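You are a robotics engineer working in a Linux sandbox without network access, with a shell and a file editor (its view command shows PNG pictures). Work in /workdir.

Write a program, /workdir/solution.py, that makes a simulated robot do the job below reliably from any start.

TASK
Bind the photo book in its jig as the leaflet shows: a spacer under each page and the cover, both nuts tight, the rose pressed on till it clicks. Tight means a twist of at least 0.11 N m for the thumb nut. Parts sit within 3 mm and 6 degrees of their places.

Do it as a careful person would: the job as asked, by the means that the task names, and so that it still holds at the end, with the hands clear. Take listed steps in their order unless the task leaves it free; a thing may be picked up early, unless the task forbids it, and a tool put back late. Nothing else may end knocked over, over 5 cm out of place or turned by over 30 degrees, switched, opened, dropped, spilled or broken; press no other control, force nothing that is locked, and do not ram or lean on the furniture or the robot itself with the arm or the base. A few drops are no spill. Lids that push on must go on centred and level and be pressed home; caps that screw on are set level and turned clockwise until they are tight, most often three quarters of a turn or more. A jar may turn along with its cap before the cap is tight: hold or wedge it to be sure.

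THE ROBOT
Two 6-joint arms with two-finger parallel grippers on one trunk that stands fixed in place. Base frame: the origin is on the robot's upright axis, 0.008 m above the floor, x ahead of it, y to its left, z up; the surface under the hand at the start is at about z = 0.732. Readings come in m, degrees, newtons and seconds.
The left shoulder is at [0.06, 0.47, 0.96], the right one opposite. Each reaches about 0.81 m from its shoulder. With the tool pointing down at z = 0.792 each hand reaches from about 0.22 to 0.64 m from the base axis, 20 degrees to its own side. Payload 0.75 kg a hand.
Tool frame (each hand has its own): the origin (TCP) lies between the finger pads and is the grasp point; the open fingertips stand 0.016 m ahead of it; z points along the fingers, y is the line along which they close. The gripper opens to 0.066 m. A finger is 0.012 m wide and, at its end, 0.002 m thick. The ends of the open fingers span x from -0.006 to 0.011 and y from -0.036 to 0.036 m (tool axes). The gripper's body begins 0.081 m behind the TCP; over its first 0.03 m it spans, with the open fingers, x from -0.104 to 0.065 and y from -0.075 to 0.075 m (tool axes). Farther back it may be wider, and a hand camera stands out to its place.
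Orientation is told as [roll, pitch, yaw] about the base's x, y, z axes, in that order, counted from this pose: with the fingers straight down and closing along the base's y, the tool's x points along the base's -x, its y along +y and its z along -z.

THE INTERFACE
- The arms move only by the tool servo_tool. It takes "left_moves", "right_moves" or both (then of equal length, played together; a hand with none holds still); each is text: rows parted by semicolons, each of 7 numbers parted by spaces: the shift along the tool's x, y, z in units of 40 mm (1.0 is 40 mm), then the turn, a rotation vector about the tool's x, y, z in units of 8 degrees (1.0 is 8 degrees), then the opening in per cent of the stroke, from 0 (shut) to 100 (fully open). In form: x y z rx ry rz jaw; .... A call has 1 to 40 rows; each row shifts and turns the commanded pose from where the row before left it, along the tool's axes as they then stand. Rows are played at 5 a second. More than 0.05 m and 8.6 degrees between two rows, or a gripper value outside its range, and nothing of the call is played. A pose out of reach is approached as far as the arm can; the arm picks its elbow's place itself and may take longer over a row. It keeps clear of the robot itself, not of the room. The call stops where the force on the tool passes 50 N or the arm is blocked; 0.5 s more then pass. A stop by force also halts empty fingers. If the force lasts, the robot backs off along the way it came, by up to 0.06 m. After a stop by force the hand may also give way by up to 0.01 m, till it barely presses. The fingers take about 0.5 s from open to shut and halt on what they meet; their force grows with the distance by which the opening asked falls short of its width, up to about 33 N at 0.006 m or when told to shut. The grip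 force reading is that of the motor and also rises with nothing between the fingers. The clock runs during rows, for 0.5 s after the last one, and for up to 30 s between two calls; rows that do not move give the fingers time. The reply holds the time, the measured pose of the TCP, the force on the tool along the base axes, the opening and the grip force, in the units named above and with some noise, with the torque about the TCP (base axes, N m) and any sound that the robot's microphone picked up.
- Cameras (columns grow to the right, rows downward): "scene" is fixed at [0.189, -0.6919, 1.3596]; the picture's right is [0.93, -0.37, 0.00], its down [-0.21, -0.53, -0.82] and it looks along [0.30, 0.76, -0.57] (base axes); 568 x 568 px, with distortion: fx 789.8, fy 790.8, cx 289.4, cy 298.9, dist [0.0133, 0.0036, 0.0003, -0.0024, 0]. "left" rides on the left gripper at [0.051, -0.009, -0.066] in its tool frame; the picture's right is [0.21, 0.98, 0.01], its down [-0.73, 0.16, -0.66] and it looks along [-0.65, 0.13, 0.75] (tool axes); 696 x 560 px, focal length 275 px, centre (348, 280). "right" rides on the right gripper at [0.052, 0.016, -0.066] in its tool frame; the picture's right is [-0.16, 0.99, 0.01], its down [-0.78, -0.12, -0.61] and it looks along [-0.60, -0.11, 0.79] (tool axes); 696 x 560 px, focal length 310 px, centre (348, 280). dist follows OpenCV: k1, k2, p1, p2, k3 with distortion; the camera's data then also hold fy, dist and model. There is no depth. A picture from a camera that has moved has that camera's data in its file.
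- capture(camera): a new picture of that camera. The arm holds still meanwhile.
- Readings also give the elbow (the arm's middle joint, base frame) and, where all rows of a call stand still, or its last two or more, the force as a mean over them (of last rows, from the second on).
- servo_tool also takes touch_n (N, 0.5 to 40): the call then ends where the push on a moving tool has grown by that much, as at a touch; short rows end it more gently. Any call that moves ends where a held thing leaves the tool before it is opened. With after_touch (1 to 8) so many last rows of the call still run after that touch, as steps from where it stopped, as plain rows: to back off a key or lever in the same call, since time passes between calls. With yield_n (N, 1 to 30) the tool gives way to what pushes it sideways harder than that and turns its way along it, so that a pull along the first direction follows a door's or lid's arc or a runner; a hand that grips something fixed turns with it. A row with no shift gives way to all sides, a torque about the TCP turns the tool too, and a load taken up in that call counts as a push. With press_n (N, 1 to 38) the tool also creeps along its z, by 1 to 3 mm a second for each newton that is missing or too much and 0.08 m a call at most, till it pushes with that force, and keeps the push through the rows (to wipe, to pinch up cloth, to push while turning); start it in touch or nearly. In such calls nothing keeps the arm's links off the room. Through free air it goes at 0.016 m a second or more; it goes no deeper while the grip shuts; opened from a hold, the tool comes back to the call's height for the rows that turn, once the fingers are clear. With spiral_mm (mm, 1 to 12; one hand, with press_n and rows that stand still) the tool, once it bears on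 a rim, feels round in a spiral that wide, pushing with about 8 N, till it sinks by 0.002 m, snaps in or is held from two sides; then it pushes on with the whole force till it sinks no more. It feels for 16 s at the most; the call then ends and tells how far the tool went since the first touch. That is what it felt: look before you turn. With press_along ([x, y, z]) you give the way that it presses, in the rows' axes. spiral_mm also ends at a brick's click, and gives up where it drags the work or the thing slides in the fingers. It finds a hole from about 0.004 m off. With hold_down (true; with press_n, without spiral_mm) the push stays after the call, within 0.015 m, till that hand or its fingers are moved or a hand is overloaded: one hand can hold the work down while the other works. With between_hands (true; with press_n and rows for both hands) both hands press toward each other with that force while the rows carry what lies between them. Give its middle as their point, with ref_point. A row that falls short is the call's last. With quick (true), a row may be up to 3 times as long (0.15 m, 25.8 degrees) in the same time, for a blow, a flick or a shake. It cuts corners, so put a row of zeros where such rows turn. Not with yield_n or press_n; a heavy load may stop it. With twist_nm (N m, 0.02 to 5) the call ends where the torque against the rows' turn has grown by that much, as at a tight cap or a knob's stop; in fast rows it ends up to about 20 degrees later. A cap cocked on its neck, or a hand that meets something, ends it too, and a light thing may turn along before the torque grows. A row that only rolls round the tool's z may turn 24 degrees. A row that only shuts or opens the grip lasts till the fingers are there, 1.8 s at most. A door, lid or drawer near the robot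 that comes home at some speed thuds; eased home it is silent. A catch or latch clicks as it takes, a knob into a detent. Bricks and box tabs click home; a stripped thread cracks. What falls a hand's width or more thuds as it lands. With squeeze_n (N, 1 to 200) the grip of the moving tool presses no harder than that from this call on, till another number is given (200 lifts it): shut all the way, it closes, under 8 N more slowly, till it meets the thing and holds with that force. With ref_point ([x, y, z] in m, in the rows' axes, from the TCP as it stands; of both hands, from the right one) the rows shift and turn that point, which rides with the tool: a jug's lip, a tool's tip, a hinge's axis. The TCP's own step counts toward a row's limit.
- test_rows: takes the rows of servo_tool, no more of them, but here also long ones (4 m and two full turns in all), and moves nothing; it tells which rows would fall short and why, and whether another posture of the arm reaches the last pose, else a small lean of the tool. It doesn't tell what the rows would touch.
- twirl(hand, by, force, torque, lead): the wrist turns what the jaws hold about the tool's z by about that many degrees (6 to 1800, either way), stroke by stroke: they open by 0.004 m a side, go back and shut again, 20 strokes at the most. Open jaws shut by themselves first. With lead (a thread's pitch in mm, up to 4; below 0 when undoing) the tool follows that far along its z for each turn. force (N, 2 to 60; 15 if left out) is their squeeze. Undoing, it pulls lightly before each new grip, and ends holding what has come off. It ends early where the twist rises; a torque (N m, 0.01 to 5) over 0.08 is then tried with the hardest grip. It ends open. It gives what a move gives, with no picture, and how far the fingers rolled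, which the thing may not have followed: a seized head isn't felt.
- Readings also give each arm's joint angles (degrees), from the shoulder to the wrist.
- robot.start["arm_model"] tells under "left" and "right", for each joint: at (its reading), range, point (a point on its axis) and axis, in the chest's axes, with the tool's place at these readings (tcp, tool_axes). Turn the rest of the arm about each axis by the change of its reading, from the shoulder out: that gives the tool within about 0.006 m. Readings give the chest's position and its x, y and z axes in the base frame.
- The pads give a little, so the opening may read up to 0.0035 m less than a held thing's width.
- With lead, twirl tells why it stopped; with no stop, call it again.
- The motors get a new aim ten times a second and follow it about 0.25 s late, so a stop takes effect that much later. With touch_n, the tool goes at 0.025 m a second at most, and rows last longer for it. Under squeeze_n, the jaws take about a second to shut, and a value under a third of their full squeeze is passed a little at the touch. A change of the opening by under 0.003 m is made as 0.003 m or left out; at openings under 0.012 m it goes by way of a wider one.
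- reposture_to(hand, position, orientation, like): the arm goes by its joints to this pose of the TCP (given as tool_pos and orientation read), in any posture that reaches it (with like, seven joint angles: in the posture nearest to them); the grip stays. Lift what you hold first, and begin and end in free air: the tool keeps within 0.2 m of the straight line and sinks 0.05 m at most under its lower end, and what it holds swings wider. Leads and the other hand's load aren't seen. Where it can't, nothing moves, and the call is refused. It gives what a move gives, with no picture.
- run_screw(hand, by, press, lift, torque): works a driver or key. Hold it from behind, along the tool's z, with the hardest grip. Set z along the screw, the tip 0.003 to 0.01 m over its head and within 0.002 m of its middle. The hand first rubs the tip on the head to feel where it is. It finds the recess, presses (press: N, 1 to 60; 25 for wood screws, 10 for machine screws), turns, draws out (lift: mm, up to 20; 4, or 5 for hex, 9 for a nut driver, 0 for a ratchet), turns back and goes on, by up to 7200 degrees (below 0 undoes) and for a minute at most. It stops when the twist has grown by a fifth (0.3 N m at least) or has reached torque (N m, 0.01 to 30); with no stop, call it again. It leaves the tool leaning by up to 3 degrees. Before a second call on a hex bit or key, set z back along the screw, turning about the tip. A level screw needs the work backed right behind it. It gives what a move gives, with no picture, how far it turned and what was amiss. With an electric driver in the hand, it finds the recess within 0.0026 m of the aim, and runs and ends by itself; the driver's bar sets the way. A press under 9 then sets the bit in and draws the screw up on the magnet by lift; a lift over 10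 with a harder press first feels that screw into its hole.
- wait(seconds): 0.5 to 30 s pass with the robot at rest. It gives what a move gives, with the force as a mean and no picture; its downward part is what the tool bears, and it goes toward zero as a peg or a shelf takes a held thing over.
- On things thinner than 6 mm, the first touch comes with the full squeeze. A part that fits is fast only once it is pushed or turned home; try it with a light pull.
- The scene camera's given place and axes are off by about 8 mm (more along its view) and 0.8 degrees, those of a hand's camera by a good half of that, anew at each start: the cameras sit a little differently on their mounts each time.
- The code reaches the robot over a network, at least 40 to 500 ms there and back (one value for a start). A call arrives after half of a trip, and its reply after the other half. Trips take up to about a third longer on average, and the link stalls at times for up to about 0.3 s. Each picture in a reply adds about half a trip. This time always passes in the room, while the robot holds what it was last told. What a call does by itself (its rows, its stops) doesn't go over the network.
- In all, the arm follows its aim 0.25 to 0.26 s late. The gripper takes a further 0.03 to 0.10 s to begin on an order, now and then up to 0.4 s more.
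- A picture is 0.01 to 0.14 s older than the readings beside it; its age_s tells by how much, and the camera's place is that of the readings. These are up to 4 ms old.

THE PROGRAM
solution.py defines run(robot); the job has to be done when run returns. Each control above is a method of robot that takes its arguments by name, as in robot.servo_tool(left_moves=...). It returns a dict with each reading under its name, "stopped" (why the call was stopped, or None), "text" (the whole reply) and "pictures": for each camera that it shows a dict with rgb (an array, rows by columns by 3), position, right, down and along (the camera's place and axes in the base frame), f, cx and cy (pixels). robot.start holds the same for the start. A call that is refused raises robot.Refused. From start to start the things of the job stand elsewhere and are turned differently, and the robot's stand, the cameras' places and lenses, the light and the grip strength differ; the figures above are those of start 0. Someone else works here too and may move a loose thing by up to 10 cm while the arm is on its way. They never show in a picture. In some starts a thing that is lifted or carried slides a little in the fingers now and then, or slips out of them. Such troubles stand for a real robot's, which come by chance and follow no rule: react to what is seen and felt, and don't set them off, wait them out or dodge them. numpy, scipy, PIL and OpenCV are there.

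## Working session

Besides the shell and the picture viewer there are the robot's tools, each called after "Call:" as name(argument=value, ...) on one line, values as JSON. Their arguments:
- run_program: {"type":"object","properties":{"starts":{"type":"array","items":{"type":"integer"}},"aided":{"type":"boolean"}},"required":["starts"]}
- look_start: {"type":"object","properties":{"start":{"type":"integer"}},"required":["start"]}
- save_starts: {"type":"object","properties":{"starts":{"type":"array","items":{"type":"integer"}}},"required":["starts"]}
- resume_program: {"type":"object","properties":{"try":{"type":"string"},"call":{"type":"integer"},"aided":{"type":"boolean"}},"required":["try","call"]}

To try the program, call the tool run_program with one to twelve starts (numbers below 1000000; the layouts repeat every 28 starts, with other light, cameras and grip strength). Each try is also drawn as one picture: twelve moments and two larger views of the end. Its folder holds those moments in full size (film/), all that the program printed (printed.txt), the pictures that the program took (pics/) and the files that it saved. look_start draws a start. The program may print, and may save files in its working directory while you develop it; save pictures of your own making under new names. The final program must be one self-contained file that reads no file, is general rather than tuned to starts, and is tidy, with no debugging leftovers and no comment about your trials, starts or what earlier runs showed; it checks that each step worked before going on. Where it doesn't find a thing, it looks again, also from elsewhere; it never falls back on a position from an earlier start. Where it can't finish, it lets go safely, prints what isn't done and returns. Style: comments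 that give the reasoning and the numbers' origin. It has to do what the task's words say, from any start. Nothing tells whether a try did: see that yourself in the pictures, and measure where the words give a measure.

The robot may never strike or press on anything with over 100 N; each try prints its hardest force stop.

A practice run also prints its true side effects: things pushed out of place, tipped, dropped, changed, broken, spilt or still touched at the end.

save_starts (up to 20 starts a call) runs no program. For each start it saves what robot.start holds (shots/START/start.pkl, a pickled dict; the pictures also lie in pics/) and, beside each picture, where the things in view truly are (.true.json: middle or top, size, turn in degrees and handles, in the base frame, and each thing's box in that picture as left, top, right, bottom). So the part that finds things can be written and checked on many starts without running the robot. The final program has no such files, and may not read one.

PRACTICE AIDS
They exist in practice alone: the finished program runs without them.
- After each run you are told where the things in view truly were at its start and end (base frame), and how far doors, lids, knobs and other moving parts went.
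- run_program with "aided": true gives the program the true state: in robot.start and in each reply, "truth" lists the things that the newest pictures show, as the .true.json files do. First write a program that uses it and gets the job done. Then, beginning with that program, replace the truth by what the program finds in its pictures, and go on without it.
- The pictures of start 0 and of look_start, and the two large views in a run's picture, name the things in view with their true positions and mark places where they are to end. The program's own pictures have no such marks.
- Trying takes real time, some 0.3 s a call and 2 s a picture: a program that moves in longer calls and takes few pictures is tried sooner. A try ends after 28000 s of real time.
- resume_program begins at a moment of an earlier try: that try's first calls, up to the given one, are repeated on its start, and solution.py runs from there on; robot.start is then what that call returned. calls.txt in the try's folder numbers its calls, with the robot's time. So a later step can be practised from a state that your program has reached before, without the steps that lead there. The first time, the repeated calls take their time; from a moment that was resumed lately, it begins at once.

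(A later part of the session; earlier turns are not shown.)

```bash
cd /workdir && cat src/h_plan.py
```

```text
# ---------------------------------------------------------------------------- planning

TILTS = np.arange(-10, 41, 5)           # beyond these the camera sees too little, or the housing is too low
NEVER = 1000                            # the cost of what cannot be done
AWKWARD = 40                            # the cost of a move that is likely to fail
TIGHTEST = 2.8                          # mm beside a finger: twice what the hand can be set to, and a little


def grip_pose(along, turn, tilt, depth):
    """The tool in a part's frame, with its fingertips' lower corner at that depth below the top."""
    R = tool_axes(turn, tilt)
    corners = TIPS @ R.T
    share = 0.5 - 0.42 * np.clip(tilt / (20 * DEG), -1, 1)      # a leaning pad touches near one corner
    touch = corners[0] + share * (corners[1] - corners[0])
    return pose([along - touch[0], -touch[1], -depth - corners[:, 2].min()], R)


def grips(kind, scale):
    """The ways to hold a part, as tool poses in its frame, and what each costs.

    The first index runs over the turns under which the part looks the same. Best is a deep
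    grip, near the middle, square to the part, and on a flat part tilted so that the camera is
    straight above it. Shallow, skewed and rolled grips each gain about two centimetres of reach.
    """
    mm = MM * scale
    if kind in ROUND:
        ways = [(grip_pose(0, 0, tilt * DEG, (THICKNESS[kind] - short) * mm), (tilt / 15) ** 2 + short - 2)
                for short in (2, 7) for tilt in TILTS[2:]]
    else:
        styles = list(product(range(-50, 51, 10), TILTS, [0], [0]))
        if kind in BOARDS:
            styles += [style for style in product((10, 40), (25, 35), (-12, 0, 12), (-7, 0, 7)) if any(style[2:])]
        turns, depth = ([0], 3.2 * MM) if kind == "spacer" else ([0, np.pi], 2.8 * MM)
        ways = [(pose(R=rx(roll * DEG)) @ grip_pose(back * np.cos(turn) * mm, turn + skew * DEG, tilt * DEG,
                                                    depth + abs(roll * DEG) * WIDTH[kind] * mm / 2),
                 ((tilt - 20) / 13) ** 2 + ((back - 6) / 32) ** 4 + abs(skew) + abs(roll) * 1.5)
                for turn in turns for back, tilt, skew, roll in styles]
    twins = np.linspace(0, 2 * np.pi, 48 if kind in ROUND else 2 if kind == "spacer" else 1, endpoint=False)
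    return np.array([pose(R=rz(a)) @ [G for G, _ in ways] for a in twins]), np.array([cost for _, cost in ways])


def finger_points(opening):
    """Points on both fingers, which widen from the tip up (slopes traced from pictures)."""
    return np.array([[x, side * (opening / MM / 2 + out * (2.6 + 0.44 * h)), 16.2 - h]
                     for h in (0, 2, 4, 7, 11, 16, 23, 31, 40, 50, 60) for x in np.linspace(-1.7 - 0.38 * h, 8.1 + 0.2 * h, 4)
                     for out in (0, 1) for side in SIDES]) * MM


def reach_cost(arm, tools):
    """For an array of tool poses: each, and the pose at carrying height above it, has to be in reach."""
    like = arm.chain.backward(pose([0.45, 0.1 * arm.sign, TABLE_GUESS], DOWN))
    q, above = (arm.chain.reading(raised(tools, h), like) for h in (0, 0.06))
    spare = np.minimum(room(q), room(above)) / DEG
    cramped = np.maximum(25 - arm.from_walls(tools) / MM, 0)
    stretched = np.maximum(STEADY_ELBOW - q[..., 2], 0) / (7 * DEG)
    return np.where((spare < 0) | (cramped > 30), NEVER, np.maximum(7 - spare, 0) ** 2 / 8 + cramped ** 2 / 16 + stretched ** 2)


def room_cost(spare):
    return np.where(spare < TIGHTEST, NEVER, np.maximum(7 - spare, 0) ** 3 / 4)


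class Bench:
    """What lies where, as far as it is known."""

    COUNTS = {"page": 4, "cover": 1, "spacer": 5, "nut": 2, "rose": 1}

    def __init__(self, views, marks):
        middle = marks[(abs(marks[:, 2] - TABLE_GUESS - 0.013) < 0.03) & (abs(marks[:, 1]) < 0.3)]
        boards = find(views, "page", 0.97, np.median(middle[:, 2]), 5, lambda T: 0, scale_doubt=0.03)
        # The back board looks like a page, but for the posts that stand on it.
        posts = [Fit(nearest(views, b.T), Shape([], POSTS), b.T, b.scale, [1e-4] * 7, (1,)).quality for b in boards]
        if max(posts, default=0) < 0.65:
            raise Trouble("the back board with its posts was not found")
        self.book = self.seat = levelled(boards[np.argmax(posts)].T)
        self.scale = np.median([b.scale for b in boards])
        self.mm = MM * self.scale
        self.table = self.book[2, 3] - 3 * self.mm
        self.bound, self.loose = [Part("back", self.book)], []
        self.grid = level_grid(*BENCH, 2 * MM, self.table)
        self.spare = self.map_mat(views)
        for kind in self.COUNTS:
            self.update(views, kind)
        self.from_rails = self.map_rails(views)
        self.rests = [p.T for p in self.loose if p.kind in BOARDS and lean(p.T) < 3 * DEG]

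    def at(self, x, y, z):
        """A pose in the book, from nominal mm."""
        return self.book @ pose(np.array([x, y, z]) * self.mm)

    def outline(self, part):
        return put(part.T, SHAPES[part.kind].rows[:, :3] * self.mm)

    @property
    def board(self):
        """The book's topmost board."""
        return [p for p in self.bound if p.kind in BOARDS][-1]

    @property
    def bare_posts(self):
        return SIDES[sum(p.kind == "nut" for p in self.bound):]

    def hide_all_above(self, part, view):
        for other in self.bound[self.bound.index(part) + 1:]:
            view.hide(self.outline(other))

    def place(self, kind):
        """Where the next part of a kind comes to rest when it is set on."""
        top = THICKNESS[kind] + ROUND.get(kind, 0)
        if kind == "rose":
            return levelled(self.board.T) @ pose(np.array([0, PEG_Y, top]) * self.mm)
        if kind == "nut":
            return self.at(HOLE_X * self.bare_posts[0], HOLE_Y, self.height + top)
        return self.at(0, HOLE_Y * (kind == "spacer"), self.height + top)

    def in_place(self, part):
        """The task allows 3 mm and 6 degrees."""
        off = gap(self.place(part.kind), part.T)
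        if part.kind in ROUND:          # on the tip will do, since it is pressed down afterwards
            return not part.lost and norm(off[:2]) < 3 * MM and abs(off[2]) < 4.5 * MM
        turned, tipped = wrap(heading(part.T) - heading(self.book)), lean(part.T)
        if part.kind == "spacer":       # it fits either way round, and is too narrow to show a roll
            turned, tipped = np.sin(turned), part.T[2, 0]
        return not part.lost and norm(off[:3]) < 3 * MM and np.hypot(turned, tipped) < 6 * DEG

    def on_book(self, part):
        return np.all(abs((inv(self.book) @ part.T)[:2, 3]) < [0.06, 0.035])

    def bind(self, part):
        """Counts a part as one of the book's. A flat one's height follows from the stack, better than from a picture."""
        if part.kind not in ROUND:
            part.T = pose([*part.T[:2, 3], self.place(part.kind)[2, 3]], rz(heading(part.T)))
        self.loose.remove(part)
        self.bound.append(part)

    def proud(self, part):
        """How far a nut or the rose stands above its seat on the cover."""
        return part.T[2, 3] - self.at(0, 0, self.height + THICKNESS[part.kind])[2, 3]

    def shift_book(self, T):
        for part in self.bound:
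            part.T = T @ inv(self.book) @ part.T
        self.book = T

    def book_seated(self):
        """The book has about 1.5 mm of play in the jig; on one of the jig's corners it leans by 3 degrees or more."""
        off = gap(self.seat, self.book)
        return norm(off[:2]) < 7 * MM and off[2] < 3.5 * MM and lean(self.book) < 2 * DEG and abs(off[5]) < 5 * DEG

    def with_stack(self, names):
        """A copy of the bench as it will be once these parts are on the book."""
        future = deepcopy(self)
        future.loose = [p for p in self.loose if p.kind in ROUND]
        for name in names:
            future.bound.append(Part(name, future.place(kind_of(name))))
        return future

    def update(self, views, kind, height=12 * MM, guesses=()):
        """Notes the loose parts of a kind that the pictures show at about that height above the mat."""
        def doubt(T):
            """Other jobs' things lie off the mat; and but on the book, a part rests on the mat or a rail."""
            foot = (put(T, SHAPES[kind].rows[:, :3] * [1, 1, 0] * self.mm - UP * THICKNESS[kind] * self.mm)[:, 2].min() - self.table) / MM
            highest = 50 if norm(gap(self.book, T)[:2]) < 0.07 else 4 if lean(T) > 17 * DEG else 15
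            ring = T[:3, 3] + [far * rz(a)[0] for a in range(12) for far in (0.03, 0.06)]
            return 0.3 * (not -6 < foot < highest) + 0.15 * (np.mean(self.read(self.spare, ring) > 0) < 0.1 and kind in ROUND)

        alike = [p for p in self.bound if p.kind == kind or (p.kind, kind) == ("back", "page")]
        left = self.COUNTS[kind] - sum(p.kind == kind for p in alike)
        fits = find(views, kind, self.scale, self.table + height, left,
                    lambda T: 1 if any(overlap(kind, p.T, T) for p in alike) else doubt(T), guesses)
        for fit in fits[::-1]:
            unique = self.COUNTS.get(fit.name, 1) == 1
            known = [p for p in self.loose if p.name == fit.name and (unique or overlap(kind, p.T, fit.T))]
            part = known[0] if known else Part(fit.name, fit.T)
            part.T, part.lost = self.stood(kind, fit.T), False
            self.loose = [p for p in self.loose if p not in known] + [part]

    def stood(self, kind, T):
        """A small round part shows its lean and height poorly; one that is nearly upright on the mat is so."""
        top = self.table + THICKNESS[kind] * self.mm
        if kind not in ROUND:
            return T
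        return pose([T[0, 3], T[1, 3], top if abs(T[2, 3] - top) < 4 * MM else T[2, 3]])

    def map_mat(self, views):
        """How far each spot of the mat is from anything. The mat is the plain area round the jig."""
        edges, seen = zip(*(level_edges(view, self.grid) for view in views))
        seen = np.sum(seen, 0)
        plain = (np.sum(np.abs(edges) > 0.45, 0) < 0.45 * seen) & (seen > 2)
        areas, _ = ndimage.label(ndimage.binary_opening(plain, iterations=3))
        round_jig = areas[(norm(self.grid - self.book[:3, 3]) < 0.14) & (areas > 0)]
        return ndimage.distance_transform_edt(np.isin(areas, round_jig)) * 2 * MM

    def map_rails(self, views):
        """How far each spot is from the rests, whose wood is much redder than the mat."""
        wood = count = 0
        for view in views:
            pixels = view.pixels(self.grid + UP * RAIL_TOP * MM)
            seen = view.sees(pixels) & (norm(view.T[:3, 3] - self.grid) < 2 * (view.T[2, 3] - self.table))
            warmth, mat = np.log(sample(view.rgb, pixels) + 8.0) @ [1, 0, -1], seen & (self.spare > 8 * MM)
            if mat.any():
                wood, count = wood + (seen & (warmth > np.median(warmth[mat]) + 0.25)), count + seen
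        wood = (wood > 0.6 * count) & (self.distances(JIG, self.book) > 6)
        for part in self.loose + self.bound:
            wood &= self.distances(SHAPES[part.kind], part.T) > (8 if part.kind in ROUND else 3)
        # The gaps where spacers hide the rails are closed.
        wood = ndimage.distance_transform_edt(ndimage.distance_transform_edt(~wood) < 12) >= 12
        return ndimage.distance_transform_edt(~wood) * 2 * MM - MM

    def distances(self, shape, T):
        """How far (mm) each spot of the mat is from a shape."""
        return shape.distance(put(inv(levelled(T)), self.grid) / self.mm)

    def read(self, chart, points):
        """A map's values under these points."""
        return ndimage.map_coordinates(chart, np.moveaxis((points - self.grid[0, 0]) / (2 * MM), -1, 0)[:2], order=0)

    def spots(self, part):
        """Poses in which a part can be put down: on bare mat, or a board on a rest that is free."""
        half = np.array([LENGTH[part.kind], WIDTH[part.kind]]) * self.mm / 2
        outline = np.array([[x * half[0], y * half[1], 0] for x in np.linspace(-1, 1, 13) for y in np.linspace(-1, 1, 7)])
        places = self.grid[::5, ::5][self.spare[::5, ::5] > max(half[1], 22 * MM)] + UP * THICKNESS[part.kind] * self.mm
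        free = self.spare > 4 * MM
        others = [p for p in self.loose if p is not part]
        for other in others:
            free &= self.distances(SHAPES[other.kind], other.T) > (22 if part.kind in ROUND else 10)
        found = []
        for turn in [0] if part.kind in ROUND else np.arange(0, 180 if part.kind == "spacer" else 360, 15) * DEG:
            found += [pose(p, rz(turn)) for p in places[self.read(free, places[:, None] + outline @ rz(turn).T).all(1)]]
        found = [found[i] for i in np.random.default_rng(0).permutation(len(found))[:500]]
        for T in self.rests if part.kind in BOARDS else []:
            if all(SHAPES[p.kind].distance(put(inv(p.T) @ T, outline) / self.mm).min() > 5 for p in others):
                found += [levelled(T), levelled(T) @ pose(R=rz(np.pi))]
        return np.reshape(found, (-1, 4, 4))

    def clearance(self, part, tools, at_book=False, opening=None):
        """For an array of tool poses: the room (mm) between other things and a hand that is shut on the part."""
        things = [(SHAPES[p.kind], p.T) for p in self.loose + ([] if at_book else self.bound) if p is not part]
        things.append((JIG, self.seat))
        fingers = finger_points(WIDTH[part.kind] * self.mm if opening is None else opening)
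        fingers = fingers @ tools[..., :3, :3].swapaxes(-1, -2) + tools[..., None, :3, 3]
        least = np.full(fingers.shape[:-1], 20.0)
        for shape, T in things:
            outline = put(T, shape.rows[:, :3] * self.mm)
            near = np.all((fingers > outline.min(0) - [0.02, 0.02, 1]) & (fingers < outline.max(0) + 0.02), -1)
            least[near] = np.minimum(least[near], shape.distance(put(inv(T), fingers[near]) / self.mm) * self.scale)
        # Rails, and whatever held the fingers up before, are not known well enough to forbid a grip.
        height = (fingers[..., 2] - self.table) / MM
        beside_rails = (height < RAIL_TOP + 2) & (height.min(-1, keepdims=True) < RAIL_TOP - 2)
        vague = [np.where(beside_rails, self.read(self.from_rails, fingers), 1)] + [norm(fingers - s) / 2 for s in part.snags]
        least = np.minimum(least, np.maximum(np.min(vague, 0) / MM, TIGHTEST)) * (height > -4.5)
        # The body has to pass over the book, the rests (17 mm high with their boards) and,
        # farther out, the things of other jobs (up to 35 mm).
        tops = np.vstack([put(p.T, SHAPES[p.kind].rows[::3, :3] * self.mm) for p in self.bound[:1] + self.bound[-3:]])
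        tops = (tops - tools[..., None, :3, 3]) @ tools[..., :3, :3]
        faces = np.unique(ConvexHull(BODY).equations.round(5), axis=0)
        over_book = (tops @ faces[:, :3].T + faces[:, 3]).max(-1).min(-1) / MM - 2
        body = BODY @ tools[..., :3, :3].swapaxes(-1, -2) + tools[..., None, :3, 3]
        over_rest = (body[..., 2] - self.table) / MM - np.where(norm(body[..., :2] - self.book[:2, 3]) > 0.28, 35, 17)
        return np.min([least.min(-1), over_book, over_rest.min(-1)], 0)

    @property
    def height(self):
        """Of the stack on the back board, in nominal mm."""
        return sum(THICKNESS[p.kind] for p in self.bound[1:] if p.kind not in ROUND)


class Move:
    """The cheapest next move toward a goal: an arm, a grip, and where the part is to go.

    Often no single grip is in reach both at the part and at the book, as for a page that lies
    the wrong way round at the far side. Then the part is put down on the way, once or twice,
    and stop is True. Costs are tables over arms and grips.
    """

    STOP = 12           # what putting a part down is worth, against awkward grips

    def __init__(self, bench, arms, part, goal, dice, must_stop=False):
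        G, own = grips(part.kind, bench.scale)
        whole_book = part in bench.bound
        if whole_book:                  # it is taken squarely, and down to its back board
            G, own = raised(G[:, own < 10], 0.4 * MM - bench.height * bench.mm), own[own < 10]

        def costs(T):
            table = np.array([reach_cost(arm, T @ G) for arm in arms])
            usable = table.min(0) < NEVER
            table[:, usable] += room_cost(bench.clearance(part, T @ G[usable], T is goal or whole_book))
            return table

        taking, leaving = costs(part.T) + NEVER * part.leans, costs(goal)
        first = taking.min(1) + own + dice.random((len(arms), len(own))) * 2 * part.mishaps     # vary what failed
        last = leaving.min(1) + own
        total, self.to, self.stop = first + last + NEVER * must_stop, goal, False
        may_pay = first.min() + self.STOP + 2 * last.min() < min(total.min(), NEVER)
        spots = bench.spots(part) if may_pay and not whole_book else []
        if len(spots):
            there = np.stack([reach_cost(arm, spots[:, None, None] @ G[::1 + len(G) // 12]).min(1) for arm in arms], 1) + own
            onward = self.STOP + (there + last).min((1, 2))
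            last = np.minimum(last, (there + onward[:, None, None]).min(0))
            for k in np.argsort((first + there).min((1, 2)) + (there + last).min((1, 2)))[np.arange(12) ** 2 % len(spots)]:
                exact = costs(spots[k])
                via = first + exact.min(1) + own + self.STOP + (exact.min(1) + own + last).min()
                if via.min() < total.min():
                    total, self.to, self.stop, leaving = via, spots[k], True, exact
        a, g = np.unravel_index(total.argmin(), total.shape)
        self.part, self.arm, self.cost = part, arms[a], total[a, g]
        self.grip = G[taking[a, :, g].argmin(), g]
        # Of the turns under which the part looks the same, the one that suits the arm there.
        self.twin = G[leaving[a, :, g].argmin(), g] @ inv(self.grip)


class Shove:
    """How a spacer that no grip fits is freed: an arm, the hand's first pose, and its shift.

    One that leans on a rail is pinched by an end and drawn off it. One that lies against a
    neighbour is pushed lengthwise with the fingertips, until its end stands out by two fingers' width.
    """

    def __init__(self, bench, arms, part):
        self.part, self.opening = part, (24 if part.leans else 3) * MM
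        level = levelled(part.T @ pose(-UP * THICKNESS["spacer"] / 2 * bench.mm))
        level[2, 3] = bench.table
        ways = []
        for end, turn, tilt in product(SIDES, (0, np.pi), TILTS[:7] * DEG):
            if part.leans:
                tool = level @ grip_pose(end * 44 * bench.mm, turn, tilt, -2 * MM)
                shift, later = level[:3, 1] * -np.sign(part.T[2, 1]) * 14 * MM, 0
            else:
                top = put(part.T, [end * 55 * bench.mm, 0, 0])[2] - bench.table
                tool = level @ grip_pose(end * (55 * bench.mm + 13 * MM), turn, tilt, -max(top - 8 * MM, MM))
                shift = level[:3, 0] * -end * 32 * MM
                ends = np.array([grip_pose(x * bench.mm, 0, 0, 3 * MM) for x in (-46, 46)])
                later = room_cost(bench.clearance(part, pose(shift * 0.75) @ part.T @ ends)).min()
            tools = np.array([pose(share * shift) @ tool for share in (0, 0.5, 1)])
            cost = later + room_cost(bench.clearance(part, tools, opening=self.opening).min() + 2) + (tilt / (10 * DEG)) ** 2
            ways += [(cost + reach_cost(arm, tools).max(), arm, tool, shift) for arm in arms]
        self.cost, self.arm, self.tool, self.shift = min(ways, key=lambda w: w[0])
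        self.cost += 2 * Move.STOP * (1 + part.shoves)


class Drag:
    """How a board that no grip fits is slid sideways under the fingertips: as for a Shove.

    It is taken a little too far and then back, which leaves a finger's room to any neighbour
    that it meets. On a rest it goes toward the neighbours, or it would run off the rails.
    """

    TOO_FAR = 10 * MM

    def __init__(self, bench, arms, part):
        self.part, level, ways = part, levelled(part.T), []
        G, own = grips(part.kind, bench.scale)

        def ahead(poses, side):
            """How far on that side (m) the poses lie that are in the board's way."""
            places = put(inv(level), np.reshape(poses, (-1, 4, 4))[:, :3, 3]) * side
            return places[(abs(places[:, 0]) < 0.06) & (abs(places[:, 1] - 0.12) < 0.09), 1]

        for side, far in product(SIDES, np.array([2, 12, 25]) * MM):
            way, point = level[:3, 1] * side, np.array([0, 17 * side, 10])
            # If one drag is not enough, each further one counts as a stop does.
            later = min(k * Move.STOP + (reach_cost(arm, pose((k + 1) * far * way) @ part.T @ G) + own).min()
                        for k in range(4) for arm in arms)
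            between = ahead([p.T for p in bench.loose + bench.bound], side).min(initial=1) - WIDTH[part.kind] * bench.mm
            pushing = max(far + self.TOO_FAR - between, 0) / MM
            falls = part.T[2, 3] > bench.table + RAIL_TOP * MM and not len(ahead(bench.rests, side))
            top = (point - UP * SHAPES[part.kind].distance(point)) * bench.mm
            tools = pose(put(part.T, top)) @ [[grip_pose(0, turn * DEG, tilt * DEG, 0) for tilt in TILTS] for turn in range(0, 360, 30)]
            ends = np.array([tools, pose((far + self.TOO_FAR) * way) @ tools])
            for arm in arms:
                cost = (reach_cost(arm, ends) + room_cost(bench.clearance(part, tools, opening=0))).max(0) + (TILTS / 15) ** 2
                ways.append((cost.min() + later + pushing + NEVER * falls, arm, tools.reshape(-1, 4, 4)[cost.argmin()], far * way))
        self.cost, self.arm, self.tool, self.shift = min(ways, key=lambda w: w[0])
        self.cost += 2 * Move.STOP * (1 + part.shoves)


class Stroke:
    """How a nut on its post is turned: an arm, a grip, and the headings that a stroke runs between.

    An upright hand only rolls. For a far post it has to lean, and swings round the post as far
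    as the arm reaches. It leans camera down, so that the wrist is in the middle of its range.
    """

    def __init__(self, bench, arms, nut):
        headings, ways = np.arange(0, 720, 5) * DEG, []
        for tilt in np.arange(0, 41, 5):
            grip = grip_pose(-TIPS[:, 0].mean() * (tilt == 0), 0, -tilt * DEG, 9 * bench.mm)
            tools = np.array([pose(nut.T[:3, 3], rz(h)) for h in headings]) @ grip
            clear = bench.clearance(nut, tools) > 1.5
            for arm in arms:
                q = np.array([arm.chain.reading(T) for T in tools])
                steady = (room(q) > 2 * DEG) & (q[:, 2] > STEADY_ELBOW - 9 * DEG)
                for run in ndimage.find_objects(ndimage.label(clear & steady & (arm.from_walls(tools) > 15 * MM))[0]):
                    last, first = headings[run][[0, -1]]
                    ways.append((300 * DEG / (first - last + DEG) + (tilt / 15) ** 2, arm, grip, first, last))
        cost, self.arm, self.grip, self.first, self.last = min(ways, key=lambda w: w[0], default=[NEVER] * 5)
        if cost > 20:
            raise Trouble("no arm reaches far enough to turn the nut")
```

```bash
cd /workdir && cat src/i_hand.py
```

```text
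# ---------------------------------------------------------------------------- handling

CARRY = 13                              # mm above the posts, or above what has been set on them
TIGHT = 0.11                            # N m, as the task asks
TWIST_DOUBT = 0.02                      # N m: the scatter of a mean of three twist readings


class Hand:
    """What one arm does with the parts: each step is watched by its own camera."""

    def __init__(self, arm, bench):
        self.arm, self.bench = arm, bench
        self.part = self.hold = None    # what it holds, and that part's pose in the tool's frame

    def size(self, table, part=None):
        return table[(part or self.part).kind] * self.bench.mm

    def aloft(self, T):
        """T at the height where the fingertips and what they hold clear everything."""
        low = put(T, TIPS)
        if self.part:
            low = np.r_[low, put(T @ self.hold, SHAPES[self.part.kind].rows[:, :3] * self.bench.mm)]
        top = max([self.bench.at(0, 0, POST_TOP)[2, 3]] + [p.T[2, 3] for p in self.bench.bound])
        if self.part in self.bench.bound:       # the whole book only has to clear its jig
            top = self.bench.table
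        return raised(T, top + CARRY * MM - low[:, 2].min())

    def rise(self):
        here = self.arm.T
        if self.aloft(here)[2, 3] > here[2, 3] + 4 * MM:
            self.arm.glide(self.aloft(here))

    def holes(self):
        """The mouths of the held part's holes, in its own frame."""
        kind = self.part.kind
        holes = [(0, 0)] if kind in ROUND else [(HOLE_X * s, HOLE_Y * (kind != "spacer")) for s in SIDES]
        return np.array([(*hole, -THICKNESS[kind]) for hole in holes]) * self.bench.mm

    def holding(self):
        """The opening reads up to 3.5 mm less than a held part's width; a skewed grip is wider."""
        return self.part is not None and self.arm.jaw == 0 and abs(self.arm.opening - self.size(WIDTH)) < 6 * MM

    def see_hold(self):
        """Measures how the part sits in the fingers, since it may slide at any time."""
        view = self.arm.look()
        if not self.holding():
            raise Trouble("the part is not in the fingers")
        kind = self.part.kind
        fit = refit([view], kind, view.tool @ self.hold, self.bench.scale, [2, 1.5, 1.5, 1.5, 3, 1.5])
        log('    hold',gap(view.tool@self.hold,fit.T)/U,'q%.2f'%fit.quality,'op%.1f'%(self.arm.opening/MM));snap(view,'hold',[(SHAPES[kind],fit.T)],self.bench.scale) #DBG
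        if fit.quality < LEAST_QUALITY[kind] - 0.12:
            raise Trouble("the part cannot be made out in the fingers")
        self.hold, self.part.T = inv(view.tool) @ fit.T, fit.T
        view.hide(self.bench.outline(self.part))
        return view

    def see_part(self, part):
        """Measures a part from close by, and its loose neighbours as well."""
        view, bench = self.arm.look(), self.bench
        if part in bench.bound:
            bench.hide_all_above(part, view)
        for other in [part] + [p for p in bench.loose if p is not part and norm(p.T[:3, 3] - part.T[:3, 3]) < 0.05]:
            fit = refit([view], other.kind, other.T, bench.scale, [2, 2, 1, 1, 1, 1.5])
            if other is part: log('    see',other.name,gap(other.T,fit.T)/U,'z%.2f'%((fit.T[2,3]-bench.book[2,3])/bench.mm),'q%.2f'%fit.quality);snap(view,'see',[(SHAPES[part.kind],fit.T)],bench.scale) #DBG
            if fit.quality > LEAST_QUALITY[other.kind] + (-0.08 if other is part else 0.08):
                other.T, other.lost = bench.stood(other.kind, fit.T), False
            elif other is part:
                part.lost = True
                raise Trouble("the part is no longer where it was")
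        view.hide(bench.outline(part))
        return view

    def reach_down(self, T, height, within):
        """Lowers the fingers to T from exactly above it. Returns how far they stay short."""
        self.arm.home_in(raised(T, height), within, TIPS)
        self.arm.home_in(T, 2.5 * MM, TIPS, 6, 0.7 * MM)
        return self.arm.T[2, 3] - T[2, 3]

    def shove(self, plan):
        arm, part = self.arm, plan.part

        def along(share, height=0):
            return pose(share * plan.shift + height * UP) @ plan.tool

        arm.jaw, part.lost = plan.opening, True
        arm.travel(self.aloft(plan.tool))
        arm.glide(along(0, 20 * MM))
        if self.reach_down(plan.tool, 17 * MM, MM) > 5 * MM:
            part.snags.append(put(arm.T, TIPS.mean(0)))
            raise Trouble("the fingers did not get down to the spacer")
        if part.leans:
            arm.set_jaw(0)
            arm.glide(along(1), learn=False)
            # If it was pinched by its faces it now stands on its edge, and a finger brushes it over.
            arm.set_jaw(plan.opening)
            arm.glide(along(1, 8 * MM))
            arm.glide(along(2.2, 8 * MM))
        else:
            arm.glide(along(1), learn=False)
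            arm.glide(along(0.8, 2 * MM))
        part.T = pose(plan.shift * 0.75) @ part.T
        self.rise()

    def drag(self, plan):
        """The pads hold better on the card than the card does on what it lies on."""
        arm, part = self.arm, plan.part
        arm.jaw, part.lost = 0, True
        arm.travel(self.aloft(plan.tool))
        arm.glide(raised(plan.tool, 6 * MM))
        self.reach_down(plan.tool, 3 * MM, 2 * MM)
        turning = plan.shift * (1 + plan.TOO_FAR / norm(plan.shift))
        for first, last in ((0 * turning, turning), (turning, plan.shift)):
            arm.follow([arm.posture(pose(first + s * (last - first) - UP * MM) @ plan.tool) for s in eased(8)], False, force=4)
            log('    drag',gap(plan.tool,arm.T)/U,last/MM,state(arm));snap(arm.look(),'drag',[(SHAPES[part.kind],pose(last)@part.T)],self.bench.scale) #DBG
        part.T = pose(plan.shift) @ part.T
        self.rise()

    def pick(self, part, grip):
        arm, bench = self.arm, self.bench
        width = self.size(WIDTH, part)
        arm.jaw = min(width + 30 * MM, STROKE)
        arm.travel(self.aloft(part.T @ grip))
        self.see_part(part)
        spare = bench.clearance(part, part.T @ grip, part in bench.bound) * MM
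        if spare < 1.5 * MM:
            raise Trouble("there is no room for the fingers")
        play = np.clip(spare / 2, 1.6 * MM, 4 * MM)      # between each pad and the part
        arm.jaw = width + 2 * play
        depth = -put(grip, TIPS)[:, 2].min()
        arm.glide(raised(part.T @ grip, depth + 13 * MM))
        self.see_part(part)
        # The heights are good to about a millimetre, so what holds the fingers up may also be the mat.
        leeway = (3 if part.kind in ROUND else 1.5) * MM + len(part.snags) * 0.3 * MM
        if self.reach_down(part.T @ grip, depth + 3 * MM, play / 3) > leeway:
            part.snags += list(put(arm.T, [TIPS.mean(0) + [0, side * arm.opening / 2, 0] for side in SIDES]))
            raise Trouble("the fingers did not get down beside the part")
        self.part, self.hold = part, inv(arm.T) @ part.T
        self.hold[1, 3] = inv(grip)[1, 3]               # the fingers centre it
        self.taken = part.T, self.hold
        arm.set_jaw(0)
        log('    shut',state(arm)) #DBG
        if not self.holding():
            raise Trouble("the fingers did not close on the part")
        self.rise()
        if part in bench.loose:
            self.see_hold()

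    def lower(self, T):
        """Lowers the held part to T in short steps, and gives up where something holds it up.

        Before that it is eased to and fro: the first spacer's end can catch on the jig's corner.
        """
        arm, tool = self.arm, T @ inv(self.hold)
        easing = [0, 0, 1.5 * MM, -1.5 * MM, 0]
        while easing and (left := arm.T[2, 3] - tool[2, 3]) > 0.9 * MM:
            arm.nudge(nudged(tool, np.r_[T[:2, 0] * easing[0], max(left - 8 * MM, 0), 0, 0, 0]), learn=False)
            if left<9*MM or len(easing)<5: log('      lower',gap(tool,arm.T)/U) #DBG
            if arm.T[2, 3] - tool[2, 3] > left - 1.5 * MM:
                easing.pop(0)

    def let_go(self):
        """Opens only a little at first: a page's frame is 7 mm from the spacer."""
        arm = self.arm
        arm.set_jaw(arm.opening + 5.5 * MM)
        self.part.T, self.part = arm.T @ self.hold, None
        self.rise()
        arm.set_jaw(STROKE)

    def put_down(self, T, measure=True):
        arm, part = self.arm, self.part
        arm.travel(self.aloft(T @ inv(self.hold)))
        if measure:
            self.see_hold()
        above = raised(T @ inv(self.hold), 12 * MM)
        arm.glide(above)
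        arm.home_in(above, (0.7 if part in self.bench.bound else 3) * MM, put(self.hold, self.holes()))
        self.lower(T)
        self.let_go()
        self.see_part(part)

    def release(self):
        """Opens fingers that carry nothing. A part that has left them has to be sought anew."""
        if self.part and not self.holding():
            self.part.T, self.part.lost, self.part = self.arm.T @ self.hold, True, None
        if self.part is None and self.arm.jaw == 0:
            self.arm.set_jaw(self.arm.opening + 6 * MM)

    def put_back(self):
        """Lets go just where the part was taken, which is in reach however it has slid."""
        if self.part:
            place, self.hold = self.taken
            self.put_down(place, measure=False)

    def see_book(self, view):
        """The book lies loose in its jig, so it is measured anew before each part goes on."""
        bench, board, free = self.bench, self.bench.board, view.free.copy()
        bench.hide_all_above(board, view)
        level = [0.4 * MM, 0.1 * DEG, 0.1 * DEG]
        rough = Fit([view], SHAPES[board.kind], board.T, bench.scale, [2 * MM, 2 * MM, *level, DEG, 1e-4], (2.5, 1.5, 1, 0.7))
        log('    book',gap(board.T,rough.T)/U,'q%.2f'%rough.quality) #DBG
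        if rough.quality < 0.6:
            snap(view,'book',[(SHAPES[board.kind],rough.T)],bench.scale) #DBG
            return False
        bench.shift_book(levelled(rough.T @ inv(board.T) @ bench.book))
        if bench.bare_posts:
            # A board has 0.4 mm of play on the posts, so they are fitted by themselves as well.
            view.free = free
            bare = Shape([], [(x, y, r, max(low, bench.height), top, 0) for x, y, r, low, top, _ in POSTS if np.sign(x) in bench.bare_posts])
            starts = [bench.book] + [pose([*rough.T[:2, 3], bench.book[2, 3]] + 0.4 * MM * rz(k * 90 * DEG)[0], rz(heading(rough.T)))
                                     for k in range(4)]
            spread = [0.4 * MM, 0.4 * MM, 0.1 * MM, *level[1:], 0.4 * DEG, 1e-4]
            fine = max((Fit([view], bare, T, bench.scale, spread, (1, 0.7)) for T in starts), key=lambda fit: fit.quality)
            log('    posts',(gap(bench.book,fine.T)/U)[[0,1,5]],'q%.2f'%fine.quality,'%.2f'%fine.seen);self.part or snap(view,'book',[(SHAPES[board.kind],rough.T),(bare,fine.T)],bench.scale) #DBG
            if fine.quality > 0.6:
                bench.shift_book(levelled(fine.T))
                board.T = levelled(rough.T)
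        return True

    def thread(self):
        """Sets the held part's holes over the posts, or the rose over its peg, and slides it down."""
        arm, bench, part, kind = self.arm, self.bench, self.part, self.part.kind
        holes = self.holes()
        way = ((PEG_HEIGHT if kind == "rose" else POST_TOP - bench.height) - ROUND.get(kind, 0)) * bench.mm
        # A board has to be past the tapered tips. A round part slides on by itself, and a nut must
        # not be drawn back: once it has caught the thread, the whole book comes with it.
        enough = (1.4 if kind in ROUND else 3.8) * MM

        def tool(height):
            return raised(bench.place(kind), way + height) @ inv(self.hold)

        def hover():
            arm.glide(tool(7 * MM))
            return self.see_book(self.see_hold())

        arm.travel(self.aloft(tool(0)))
        book_seen = hover()
        for attempt in range(9):
            if attempt % 2:
                # The miss may have shifted the book. From in front, the part does not hide it.
                grip = inv(self.hold)
                aside = [-np.sign(grip[0, 0]) * 30 * MM - grip[0, 3], -WIDTH[kind] * MM - 12 * MM, 0]
                self.rise()
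                arm.travel(self.toward(self.aloft(tool(0)), bench.book[:3, :3] @ aside))
                self.see_book(self.see_hold())
                arm.travel(self.aloft(tool(0)))
                book_seen = hover()
            arm.home_in(pose(round_about(attempt // 2)) @ tool(2 * MM), 0.5 * MM, put(self.hold, holes), height=1.2 * MM)
            # Short steps keep the push light, or it would tip the book. They slant inward,
            # since a hand that is held up gives way outward by a third of the step.
            inward, stalls = -rz(arm.q[0])[:, 0], 0
            while (height := arm.T[2, 3] - tool(0)[2, 3]) > -enough - 0.8 * MM and stalls < (4 if height > -0.6 * MM else 8):
                step = min(2.5 * MM, max(1.2 * MM, 2 * MM - height))
                aim = inward * step / 3 + round_about(attempt // 2 + max(stalls - 1, 0) * (height < -0.6 * MM))
                arm.nudge(pose(aim) @ tool(min(height, 0) - step), learn=height > 1.5 * MM and not stalls)
                log('      in',gap(tool(0),arm.T)/U) #DBG
                stalls += arm.T[2, 3] - tool(0)[2, 3] > height - 0.6 * MM
            self.see_book(self.see_hold())
            depths = (put(tool(0) @ self.hold, holes) - put(arm.T @ self.hold, holes))[:, 2]
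            if depths.min() > enough:
                if kind not in ROUND:
                    self.lower(bench.place(kind))
                self.let_go()
                self.see_book(self.see_part(part))
                part.lost = not bench.in_place(part)
                return
            log('    MISSED',depths/MM) #DBG
            lowest = arm.T
            if not hover() and book_seen and depths.max() > enough:
                arm.glide(lowest, learn=False)
                self.let_go()
                part.lost = True
                raise Trouble("the part has jammed on one post, and the book came up with it")
        raise Trouble("the part did not go on")

    def turn_nut(self, nut, stroke):
        """Screws a nut down, stroke by stroke, and returns the twist (N m) that it took at the end."""
        arm, bench = self.arm, self.bench
        width, middle = self.size(WIDTH, nut), [inv(stroke.grip)[:3, 3]]

        def tool(turn):
            return pose(nut.T[:3, 3], rz(turn)) @ stroke.grip

        def tight():
            return np.mean(twists[-3:]) > TIGHT + 3 * TWIST_DOUBT or twists[-1] > 3 * TIGHT

        arm.jaw, twists, book_seen = width + 12 * MM, [0, 0, 0], False
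        arm.travel(self.aloft(tool(stroke.first)))
        self.see_part(nut)
        arm.glide(raised(tool(stroke.first), 2 * MM))
        # The thread takes five turns; beyond eight something is amiss.
        for _ in range(int(8 * 360 * DEG / (stroke.first - stroke.last)) + 4):
            turn, seen_before = stroke.first, book_seen
            book_seen = self.see_book(self.see_part(nut))
            if seen_before and not book_seen:
                raise Trouble("the book does not lie as it did")
            arm.home_in(tool(turn), 0.8 * MM, middle, 7)
            level = arm.T[2, 3] - tool(turn)[2, 3]
            if not -2.3 * MM < level < 4 * MM:          # the tips would scrape the cover, or barely hold
                arm.glide(raised(tool(turn), 2 * MM))
                continue
            arm.set_jaw(0)
            if abs(arm.opening - width) > 4 * MM:
                raise Trouble("the fingers did not close on the nut")
            L=[];n0=len(twists) #DBG
            while turn > stroke.last + 3 * DEG and not tight():
                off, snug = gap(raised(tool(turn), level), arm.T), max(twists[-3:]) > 0.07
                if snug and norm(off[:2]) > 2 * MM and turn < stroke.first:
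                    break               # the pads are rolling off the nut
                if off[2] > 2.5 * MM:
                    break               # lifted by 6 mm, the book would leave its jig
                # So the hand aims a little low and bears down. Small errors are left alone, so that
                # joints which need not turn stay still.
                force = 2.5 + np.clip(off[2] / MM, -1, 2)
                kept = np.r_[off[:2] * (1 if norm(off[:2]) < MM else 0.3), level - MM, np.clip(off[3:5], -0.7 * DEG, 0.7 * DEG), 0]
                left = turn - stroke.last
                step = left / np.ceil(left / ((9 if snug else 25) * DEG))
                arm.follow([arm.posture(nudged(tool(turn - s * step), kept)) for s in (0.2, 0.5, 0.8, 1)], False, force)
                turn -= step
                twists.append(arm.twist())
                L.append(gap(raised(tool(turn),level),arm.T)[:5]/U[:5]) #DBG
            L and log('    stroke',np.round(np.array(twists[n0:])*100).astype(int),'lv%.1f'%(level/MM),'lo',np.min(L,0).round(1),'hi',np.max(L,0).round(1),'op%.1f'%(arm.opening/MM),'proud %.1f'%(bench.proud(nut)/MM)) #DBG
            arm.set_jaw(width + 12 * MM)
            if tight():
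                break
            back = stroke.first - turn
            arm.follow([arm.posture(raised(tool(turn + s * back), MM)) for s in eased(back / (9 * DEG))])
        self.rise()
        self.see_book(self.see_part(nut))
        return TIGHT + 3 * TWIST_DOUBT if tight() else ndimage.uniform_filter1d(twists, 6).max()

    def press_rose(self, rose):
        """Presses on the rose with the shut fingertips, harder and harder until it snaps home."""
        arm = self.arm
        tilt = np.arcsin(arm.T[2, 0])
        touch = grip_pose(0, heading(arm.T @ pose(R=ry(-tilt) @ DOWN)), tilt, 0)
        arm.travel(self.aloft(rose.T @ touch))
        self.see_part(rose)
        arm.set_jaw(0)
        arm.glide(raised(rose.T @ touch, 5 * MM))
        arm.home_in(raised(rose.T @ touch, 1.5 * MM), 0.8 * MM, TIPS)
        q = arm.posture(raised(rose.T @ touch, -MM))
        for force in range(1, 26, 3):           # with the joints' friction, that is short of the 50 N stop
            if "snap" not in arm.heard:
                arm.bear_down(q, force)
                log('      press',force,gap(rose.T@touch,arm.T)/U,state(arm)) #DBG
        self.rise()
        arm.set_jaw(STROKE)
        self.see_part(rose)

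    def toward(self, T, shift):
        """T shifted that far, or as far that way as the arm reaches."""
        poses = [pose(share * shift) @ T for share in (1, 0.75, 0.5, 0.25, 0)]
        return max(poses, key=lambda P: min(room(self.arm.chain.reading(P)), DEG))

    def look_over_posts(self, tool):
        """A picture from straight above the posts, with the hand turned as it is to work there."""
        across = self.bench.book[:3, 1]
        self.arm.jaw = STROKE
        self.arm.travel(self.toward(raised(self.aloft(tool), 15 * MM), across * (across @ (self.bench.at(0, HOLE_Y, 0) - tool)[:3, 3])))
        return self.arm.look()


def round_about(count):
    """No shift at first, then shifts of 0.7 mm, the tips' taper being 1 mm, in ever new directions."""
    return rz(count * 137 * DEG)[0] * 0.7 * MM * (count > 0)
```

```bash
cd /workdir && cat src/g_seek.py src/f_parts.py
```

```text
# ----------------------------------------------------------------------------- seeking

def edge_field(rgb, usable, blur):
    """Each pixel's edge as a complex number: twice the normal's angle, and a length that
    nears 1 for any clear edge. Exposure and colour cast then hardly matter, and prints
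    such as dots cancel out along a line."""
    image = np.sqrt(rgb.astype(np.float32) + 10)
    slope = cv2.Sobel(image, -1, 1, 0) + 1j * cv2.Sobel(image, -1, 0, 1)
    field = (slope ** 2).sum(-1) / ((abs(slope) ** 2).sum(-1) + 10) * cv2.erode(usable, np.ones((3, 3)))
    return cv2.GaussianBlur(np.dstack([field.real, field.imag]).astype(np.float32), (0, 0), blur)


def level_edges(view, grid):
    """A picture's edges on a level grid of 2 mm, and which cells it shows."""
    pixels = view.pixels(grid)
    seen = view.sees(pixels) & (norm(view.T[:3, 3] - grid) < 2.2 * (view.T[2, 3] - grid[0, 0, 2]))
    smooth = cv2.GaussianBlur(view.rgb, (0, 0), 0.7 * MM * view.f / (view.T[2, 3] - grid[0, 0, 2]))
    field = edge_field(sample(smooth, pixels), seen.astype(np.uint8), 0.6)
    return field[..., 0] + 1j * field[..., 1], seen


def sightings(views, shape, scale, z, turns):
    """Where one picture by itself shows the shape level at height z: (camera's place, pose), the best first."""
    size, step, found = 256, 2 * MM, []
    rows, stencils = shape.rows[(shape.rows[:, 10] >= 0) & (shape.rows[:, 2] < 5)], []
    for turn in turns:
        points, out = rows[:, :3] @ rz(turn).T * scale * MM / step, rows[:, 6:9] @ rz(turn).T
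        stencil = np.zeros((size, size), np.complex64)
        np.add.at(stencil, tuple(points[:, :2].round().astype(int).T), (out[:, 1] + 1j * out[:, 0]) ** 2 / len(rows))
        stencils.append(np.conj(fft.fft2(stencil)))
    stencils = np.array(stencils)
    for view in views:
        low = view.T[:2, 3] - size * step / 2
        grid = level_grid(low, low + (size - 0.5) * step, step, z)
        match = fft.ifft2(fft.fft2(level_edges(view, grid)[0]) * stencils).real
        best = match.max(0) * np.all((grid[..., :2] > BENCH[0]) & (grid[..., :2] < BENCH[1]), -1)
        for i, j in np.argwhere((best == ndimage.maximum_filter(best, 9)) & (best > 0.25)):
            found.append((best[i, j], view.T[:3, 3], pose(grid[i, j], rz(turns[match[:, i, j].argmax()]))))
    return [f[1:] for f in sorted(found, key=lambda f: -f[0])]


def settle(views, shape, T, scale, spread, ray):
    """Random search near T for the pose that suits all pictures; a Fit can finish from there.

    spread is along and about the part's axes; ray is a further doubt, along a line of sight.
    """
    dice = np.random.default_rng(0)
    steps = dice.normal(size=(400, 6)) * spread
    steps[:, :3] += dice.normal(size=(400, 1)) * (ray @ T[:3, :3])
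    outlines = [shape.edges(put(inv(T), v.T[:3, 3]) / MM)[::1 + len(shape.rows) // 80] for v in views]
    for _ in range(9):
        R = T[:3, :3] @ Rotation.from_rotvec(steps[:, 3:]).as_matrix()
        score = np.zeros(len(steps))
        for view, rows in zip(views, outlines):
            at, ahead = (view.pixels((rows[:, :3] + d) @ R.swapaxes(1, 2) * scale * MM + put(T, steps[:, None, :3]))
                         for d in (0, rows[:, 3:6]))
            normal = (ahead - at) @ [1j, -1]
            normal /= abs(normal) + 1e-9
            score += ((sample(view.field, at) @ [1, -1j]) * normal ** 2).real.mean(1)
        best = steps[np.argsort(-score)[:25]]
        jitter = dice.multivariate_normal(np.zeros(6), 0.6 * np.cov(best.T), 175, check_valid="ignore")
        steps = np.r_[best, np.tile(best, (7, 1)) + jitter]
    return T @ pose(best[0, :3], rot(best[0, 3:]))


def nearest(views, T, count=8):
    """The pictures that show a place best."""
    showing = [v for v in views if v.sees(v.pixels(T[None, :3, 3]))[0]]
    return sorted(showing, key=lambda v: norm(v.T[:3, 3] - T[:3, 3]))[:count]


def tint(views, kind, T, scale):
    """Hue (degrees), saturation and value of a part's top. A page's blank photos serve as white."""
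    ring = np.array([rz(a)[:, 0] for a in range(12)]) * 6
    rim = np.array([[x, y, 4] for x in range(-40, 41, 10) for y in (-23, 3)])
    colours = []
    for view in views:
        pixels = view.pixels(put(T, (rim if kind == "page" else ring) * MM * scale))
        whites = view.pixels(put(T, np.r_[ring + [22, -10, 4], ring + [-22, -10, 4]] * MM * scale))
        if view.sees(pixels).any() and (kind != "page" or view.sees(whites).any()):
            white = np.median(sample(view.rgb, whites)[view.sees(whites)], 0) if kind == "page" else 255
            colours.append(np.median(sample(view.rgb, pixels)[view.sees(pixels)], 0) / (white + 1))
    return cv2.cvtColor(np.float32([[np.median(colours or [np.zeros(3)], 0)]]), cv2.COLOR_RGB2HSV)[0, 0]


def name_by_colour(kind, hue, saturation, value):
    """The name of a part with this shape and colour, or None if the kit has no such part."""
    if kind == "page":
        return min(HUES, key=lambda name: abs(wrap((HUES[name] - hue) * DEG)))
    crimson = abs(wrap((hue + 10) * DEG)) < 25 * DEG and saturation > 0.55
    suits = {"cover": value > 0.4, "spacer": value < 0.65 and saturation < 0.45, "nut": not crimson, "rose": crimson}
    return kind if suits[kind] else None


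# Over several pictures, right fits reach a quality of 0.85 to 1 and wrong ones about 0.7.
# A leaning spacer shows fewer edges, and the rose's petals make a poor circle.
LEAST_QUALITY = {"back": 0.74, "page": 0.74, "cover": 0.76, "spacer": 0.74, "nut": 0.78, "rose": 0.58}


def find(views, kind, scale, z, count, doubt, guesses=(), scale_doubt=1e-4):
    """Named fits of up to count parts of a kind that lie about at height z, or near a guessed pose.

    doubt(T) is what an unlikely pose takes off a fit's quality.
    """
    turns = [0] if kind in ROUND else np.arange(0, 180, 3) if kind == "spacer" else np.arange(0, 360, 4)
    starts = [(T[:3, 3] + UP, T) for T in guesses] + sightings(views, SHAPES[kind], scale, z, np.array(turns) * DEG)[:120]
    rolls = [0, 55, -55] if kind == "spacer" else [0]           # a strip may lean on its long edge
    spread = np.array([3 * MM, 2 * MM, 2 * MM, (20 if kind == "spacer" else 4) * DEG, 4 * DEG, 2 * DEG])
    fits = []
    for roll, (eye, T) in product(rolls, starts):
        sure = [f for f in fits if f.merit > 0.08]
        if len(sure) >= count:
            break
        ray = (T[:3, 3] - eye) / norm(T[:3, 3] - eye)
        near = nearest(views, T)
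        if len(near) < 2 or any(norm(np.cross(f.T[:3, 3] - eye, ray)) < 8 * MM for f in sure):
            continue
        T = settle(near, SHAPES[kind], T @ pose(R=rx(roll * DEG)), scale, spread, ray * 7 * MM)
        fit = Fit(near, SHAPES[kind], T, scale, [5 * MM] * 3 + [6 * DEG] * 3 + [scale_doubt], (2, 1.5, 1, 0.7))
        fit.name = name_by_colour(kind, *tint(near, kind, fit.T, scale))
        if kind == "rose":
            fit.T = Blossom(near, levelled(fit.T), scale, 3 * spread).T
        fit.merit = fit.quality - LEAST_QUALITY[kind] - doubt(fit.T)
        rivals = [f for f in fits if overlap(kind, f.T, fit.T)]
        if fit.name and fit.merit > max([0] + [f.merit for f in rivals]):
            fits = [f for f in fits if f not in rivals] + [fit]
    return sorted(fits, key=lambda f: -f.merit)[:count]


class Blossom:
    """The rose's place near T, from the middle of its red patch: the petals' edges would mislead a Fit."""

    def __init__(self, views, T, scale, spread):
        step, radius, middle = 0.25 * MM, PETALS * MM * scale, put(T, UP * PETALS_Z * MM * scale)
        grid = put(T, level_grid([-0.025] * 2, [0.025] * 2, step, PETALS_Z * MM * scale))
        H, g, self.quality = T[:3, :3] @ np.diag((step / spread[:3]) ** 2) @ T[:3, :3].T, np.zeros(3), 0
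        for view in views:
            pixels = view.pixels(grid)
            r, green, b = np.moveaxis(sample(view.rgb, pixels) + 8.0, -1, 0)
            seen = view.sees(pixels)
            red = seen & (r > 1.6 * green) & (r > 1.5 * b) & (b > 0.7 * green)
            patches, count = ndimage.label(ndimage.binary_fill_holes(red))
            if count == 0:
                continue
            red = disc = patches == 1 + np.bincount(patches.ravel())[1:].argmax()
            for _ in range(30):         # what the fingers hide is taken to be as the disc has it
                centre = grid[red | (disc & ~seen)].mean(0)
                disc = norm(grid - centre) < radius
            agreement = (red & disc).sum() / (red | (disc & seen)).sum()
            if agreement > 0.7:
                sight = (centre - view.T[:3, 3]) / norm(centre - view.T[:3, 3])
                across = np.eye(3) - np.outer(sight, sight)
                H, g, self.quality = H + across, g + across @ (centre - middle), max(self.quality, agreement)
        self.T = pose(np.linalg.solve(H, g)) @ T


def refit(views, kind, T, scale, spread):
    """Fits a part near T; spread (mm and degrees, in its own axes) is how far off it is likely to be."""
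    spread = np.array(spread) * np.repeat([MM, DEG], 3)
    if kind == "rose":
        return Blossom(views, T, scale, spread)
    fit = Fit(views, SHAPES[kind], T, scale, [*spread, 1e-4], (2, 1.5, 1, 0.7))
    for wider in (1, 2.5):
        if fit.quality < 0.88:
            guess = settle(views, SHAPES[kind], T, scale, wider * spread, np.zeros(3))
            other = Fit(views, SHAPES[kind], guess, scale, [*spread, 1e-4], (2, 1.5, 1, 0.7))
            fit = other if other.quality > fit.quality + 0.04 else fit
    return fit


# ------------------------------------------------------------------------------- parts

# The kit's nominal sizes in mm, measured from close pictures; its true scale is fitted.
# A flat part's frame lies in its top face, x along its length, y toward its holes.
HOLE_X, HOLE_Y, POST_TOP = 36, 20, 44.2
PEG_Y, PEG_HEIGHT = -8.05, 5
PETALS, PETALS_Z = 11.4, -4.5           # from any side the blossom looks as large as a disc of this radius
SIDES = (1, -1)
BOARD = (0, 0, 55, 29, -3, 0, 0)
PHOTO_FRAME = [(0, -10, 45, 15, 0, 4, 0)] + [(21.7 * s, -10, 19.05, 10.9, 4.05, 4.05, 1) for s in SIDES]
HOLES = [(HOLE_X * s, HOLE_Y, 2.9, 0, 0, 0) for s in SIDES]
POSTS = [(HOLE_X * s, HOLE_Y, r, low, top, 0) for s in SIDES for r, low, top in ((2.5, 0, 41), (1.5, POST_TOP, POST_TOP))]
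SHAPES = {
    "page": Shape([BOARD] + PHOTO_FRAME, HOLES),
    "back": Shape([BOARD] + PHOTO_FRAME, POSTS),
    "cover": Shape([BOARD] + [(33.1 * s, -9.35, 15.4, 13.8, 0, 0, -1) for s in SIDES]
                   + [(x * s, -9.4, 6.35, 11.8, 0, 0, 1) for s in SIDES for x in (25.95, 40.2)], HOLES),
    "spacer": Shape([(0, 0, 55, 8, -4, 0, -1)], [(HOLE_X * s, 0, 3, 0, 0, 0) for s in SIDES]),
    "nut": Shape([], [(0, 0, 9.35, -12, 0, 0), (0, 0, 2.55, 0, 0, 0)]),
    "rose": Shape([], [(0, 0, PETALS, PETALS_Z, PETALS_Z, -1)]),
}
JIG = Shape([(55 * s, 28 * t, 14, 14, -3, 2.8, 0) for s in SIDES for t in SIDES])
RAIL_TOP = 9.5                          # of the wooden rests that the flat parts lie on
LENGTH = {"back": 110, "page": 110, "cover": 110, "spacer": 110, "nut": 18.7, "rose": 20.6}
WIDTH = {"back": 58, "page": 58, "cover": 58, "spacer": 16, "nut": 18.7, "rose": 20.6}
THICKNESS = {"back": 3, "page": 3, "cover": 3, "spacer": 4, "nut": 12, "rose": 16}
BOARDS = ("back", "page", "cover")
ROUND = {"nut": 3.9, "rose": 1.7}       # how far short of their seats these stay when merely set on
HUES = {"pink": 342, "blue": 211, "yellow": 41, "green": 133}       # of the pages' frames, in degrees


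class Part:
    """A part and where it was last seen. A page goes by its colour, any other part by its kind."""

    def __init__(self, name, T):
        self.name, self.kind, self.T = name, kind_of(name), T
        self.lost, self.mishaps, self.shoves = False, 0, 0
        self.snags = []                 # where something held the fingers up beside it

    @property
    def leans(self):
        """On a long edge, so steeply that a finger would meet the mat before the part."""
        return self.kind == "spacer" and abs(self.T[2, 1]) > np.sin(17 * DEG)


def kind_of(name):
    return "page" if name in HUES else name


def overlap(kind, A, B):
    """Whether two poses are too near each other to be two parts of a kind. In the book, these are 7 mm apart."""
    return np.all(abs((inv(A) @ B)[:3, 3]) < np.array([LENGTH[kind] / 2, WIDTH[kind] * 0.7, THICKNESS[kind] + 1]) * MM)
```

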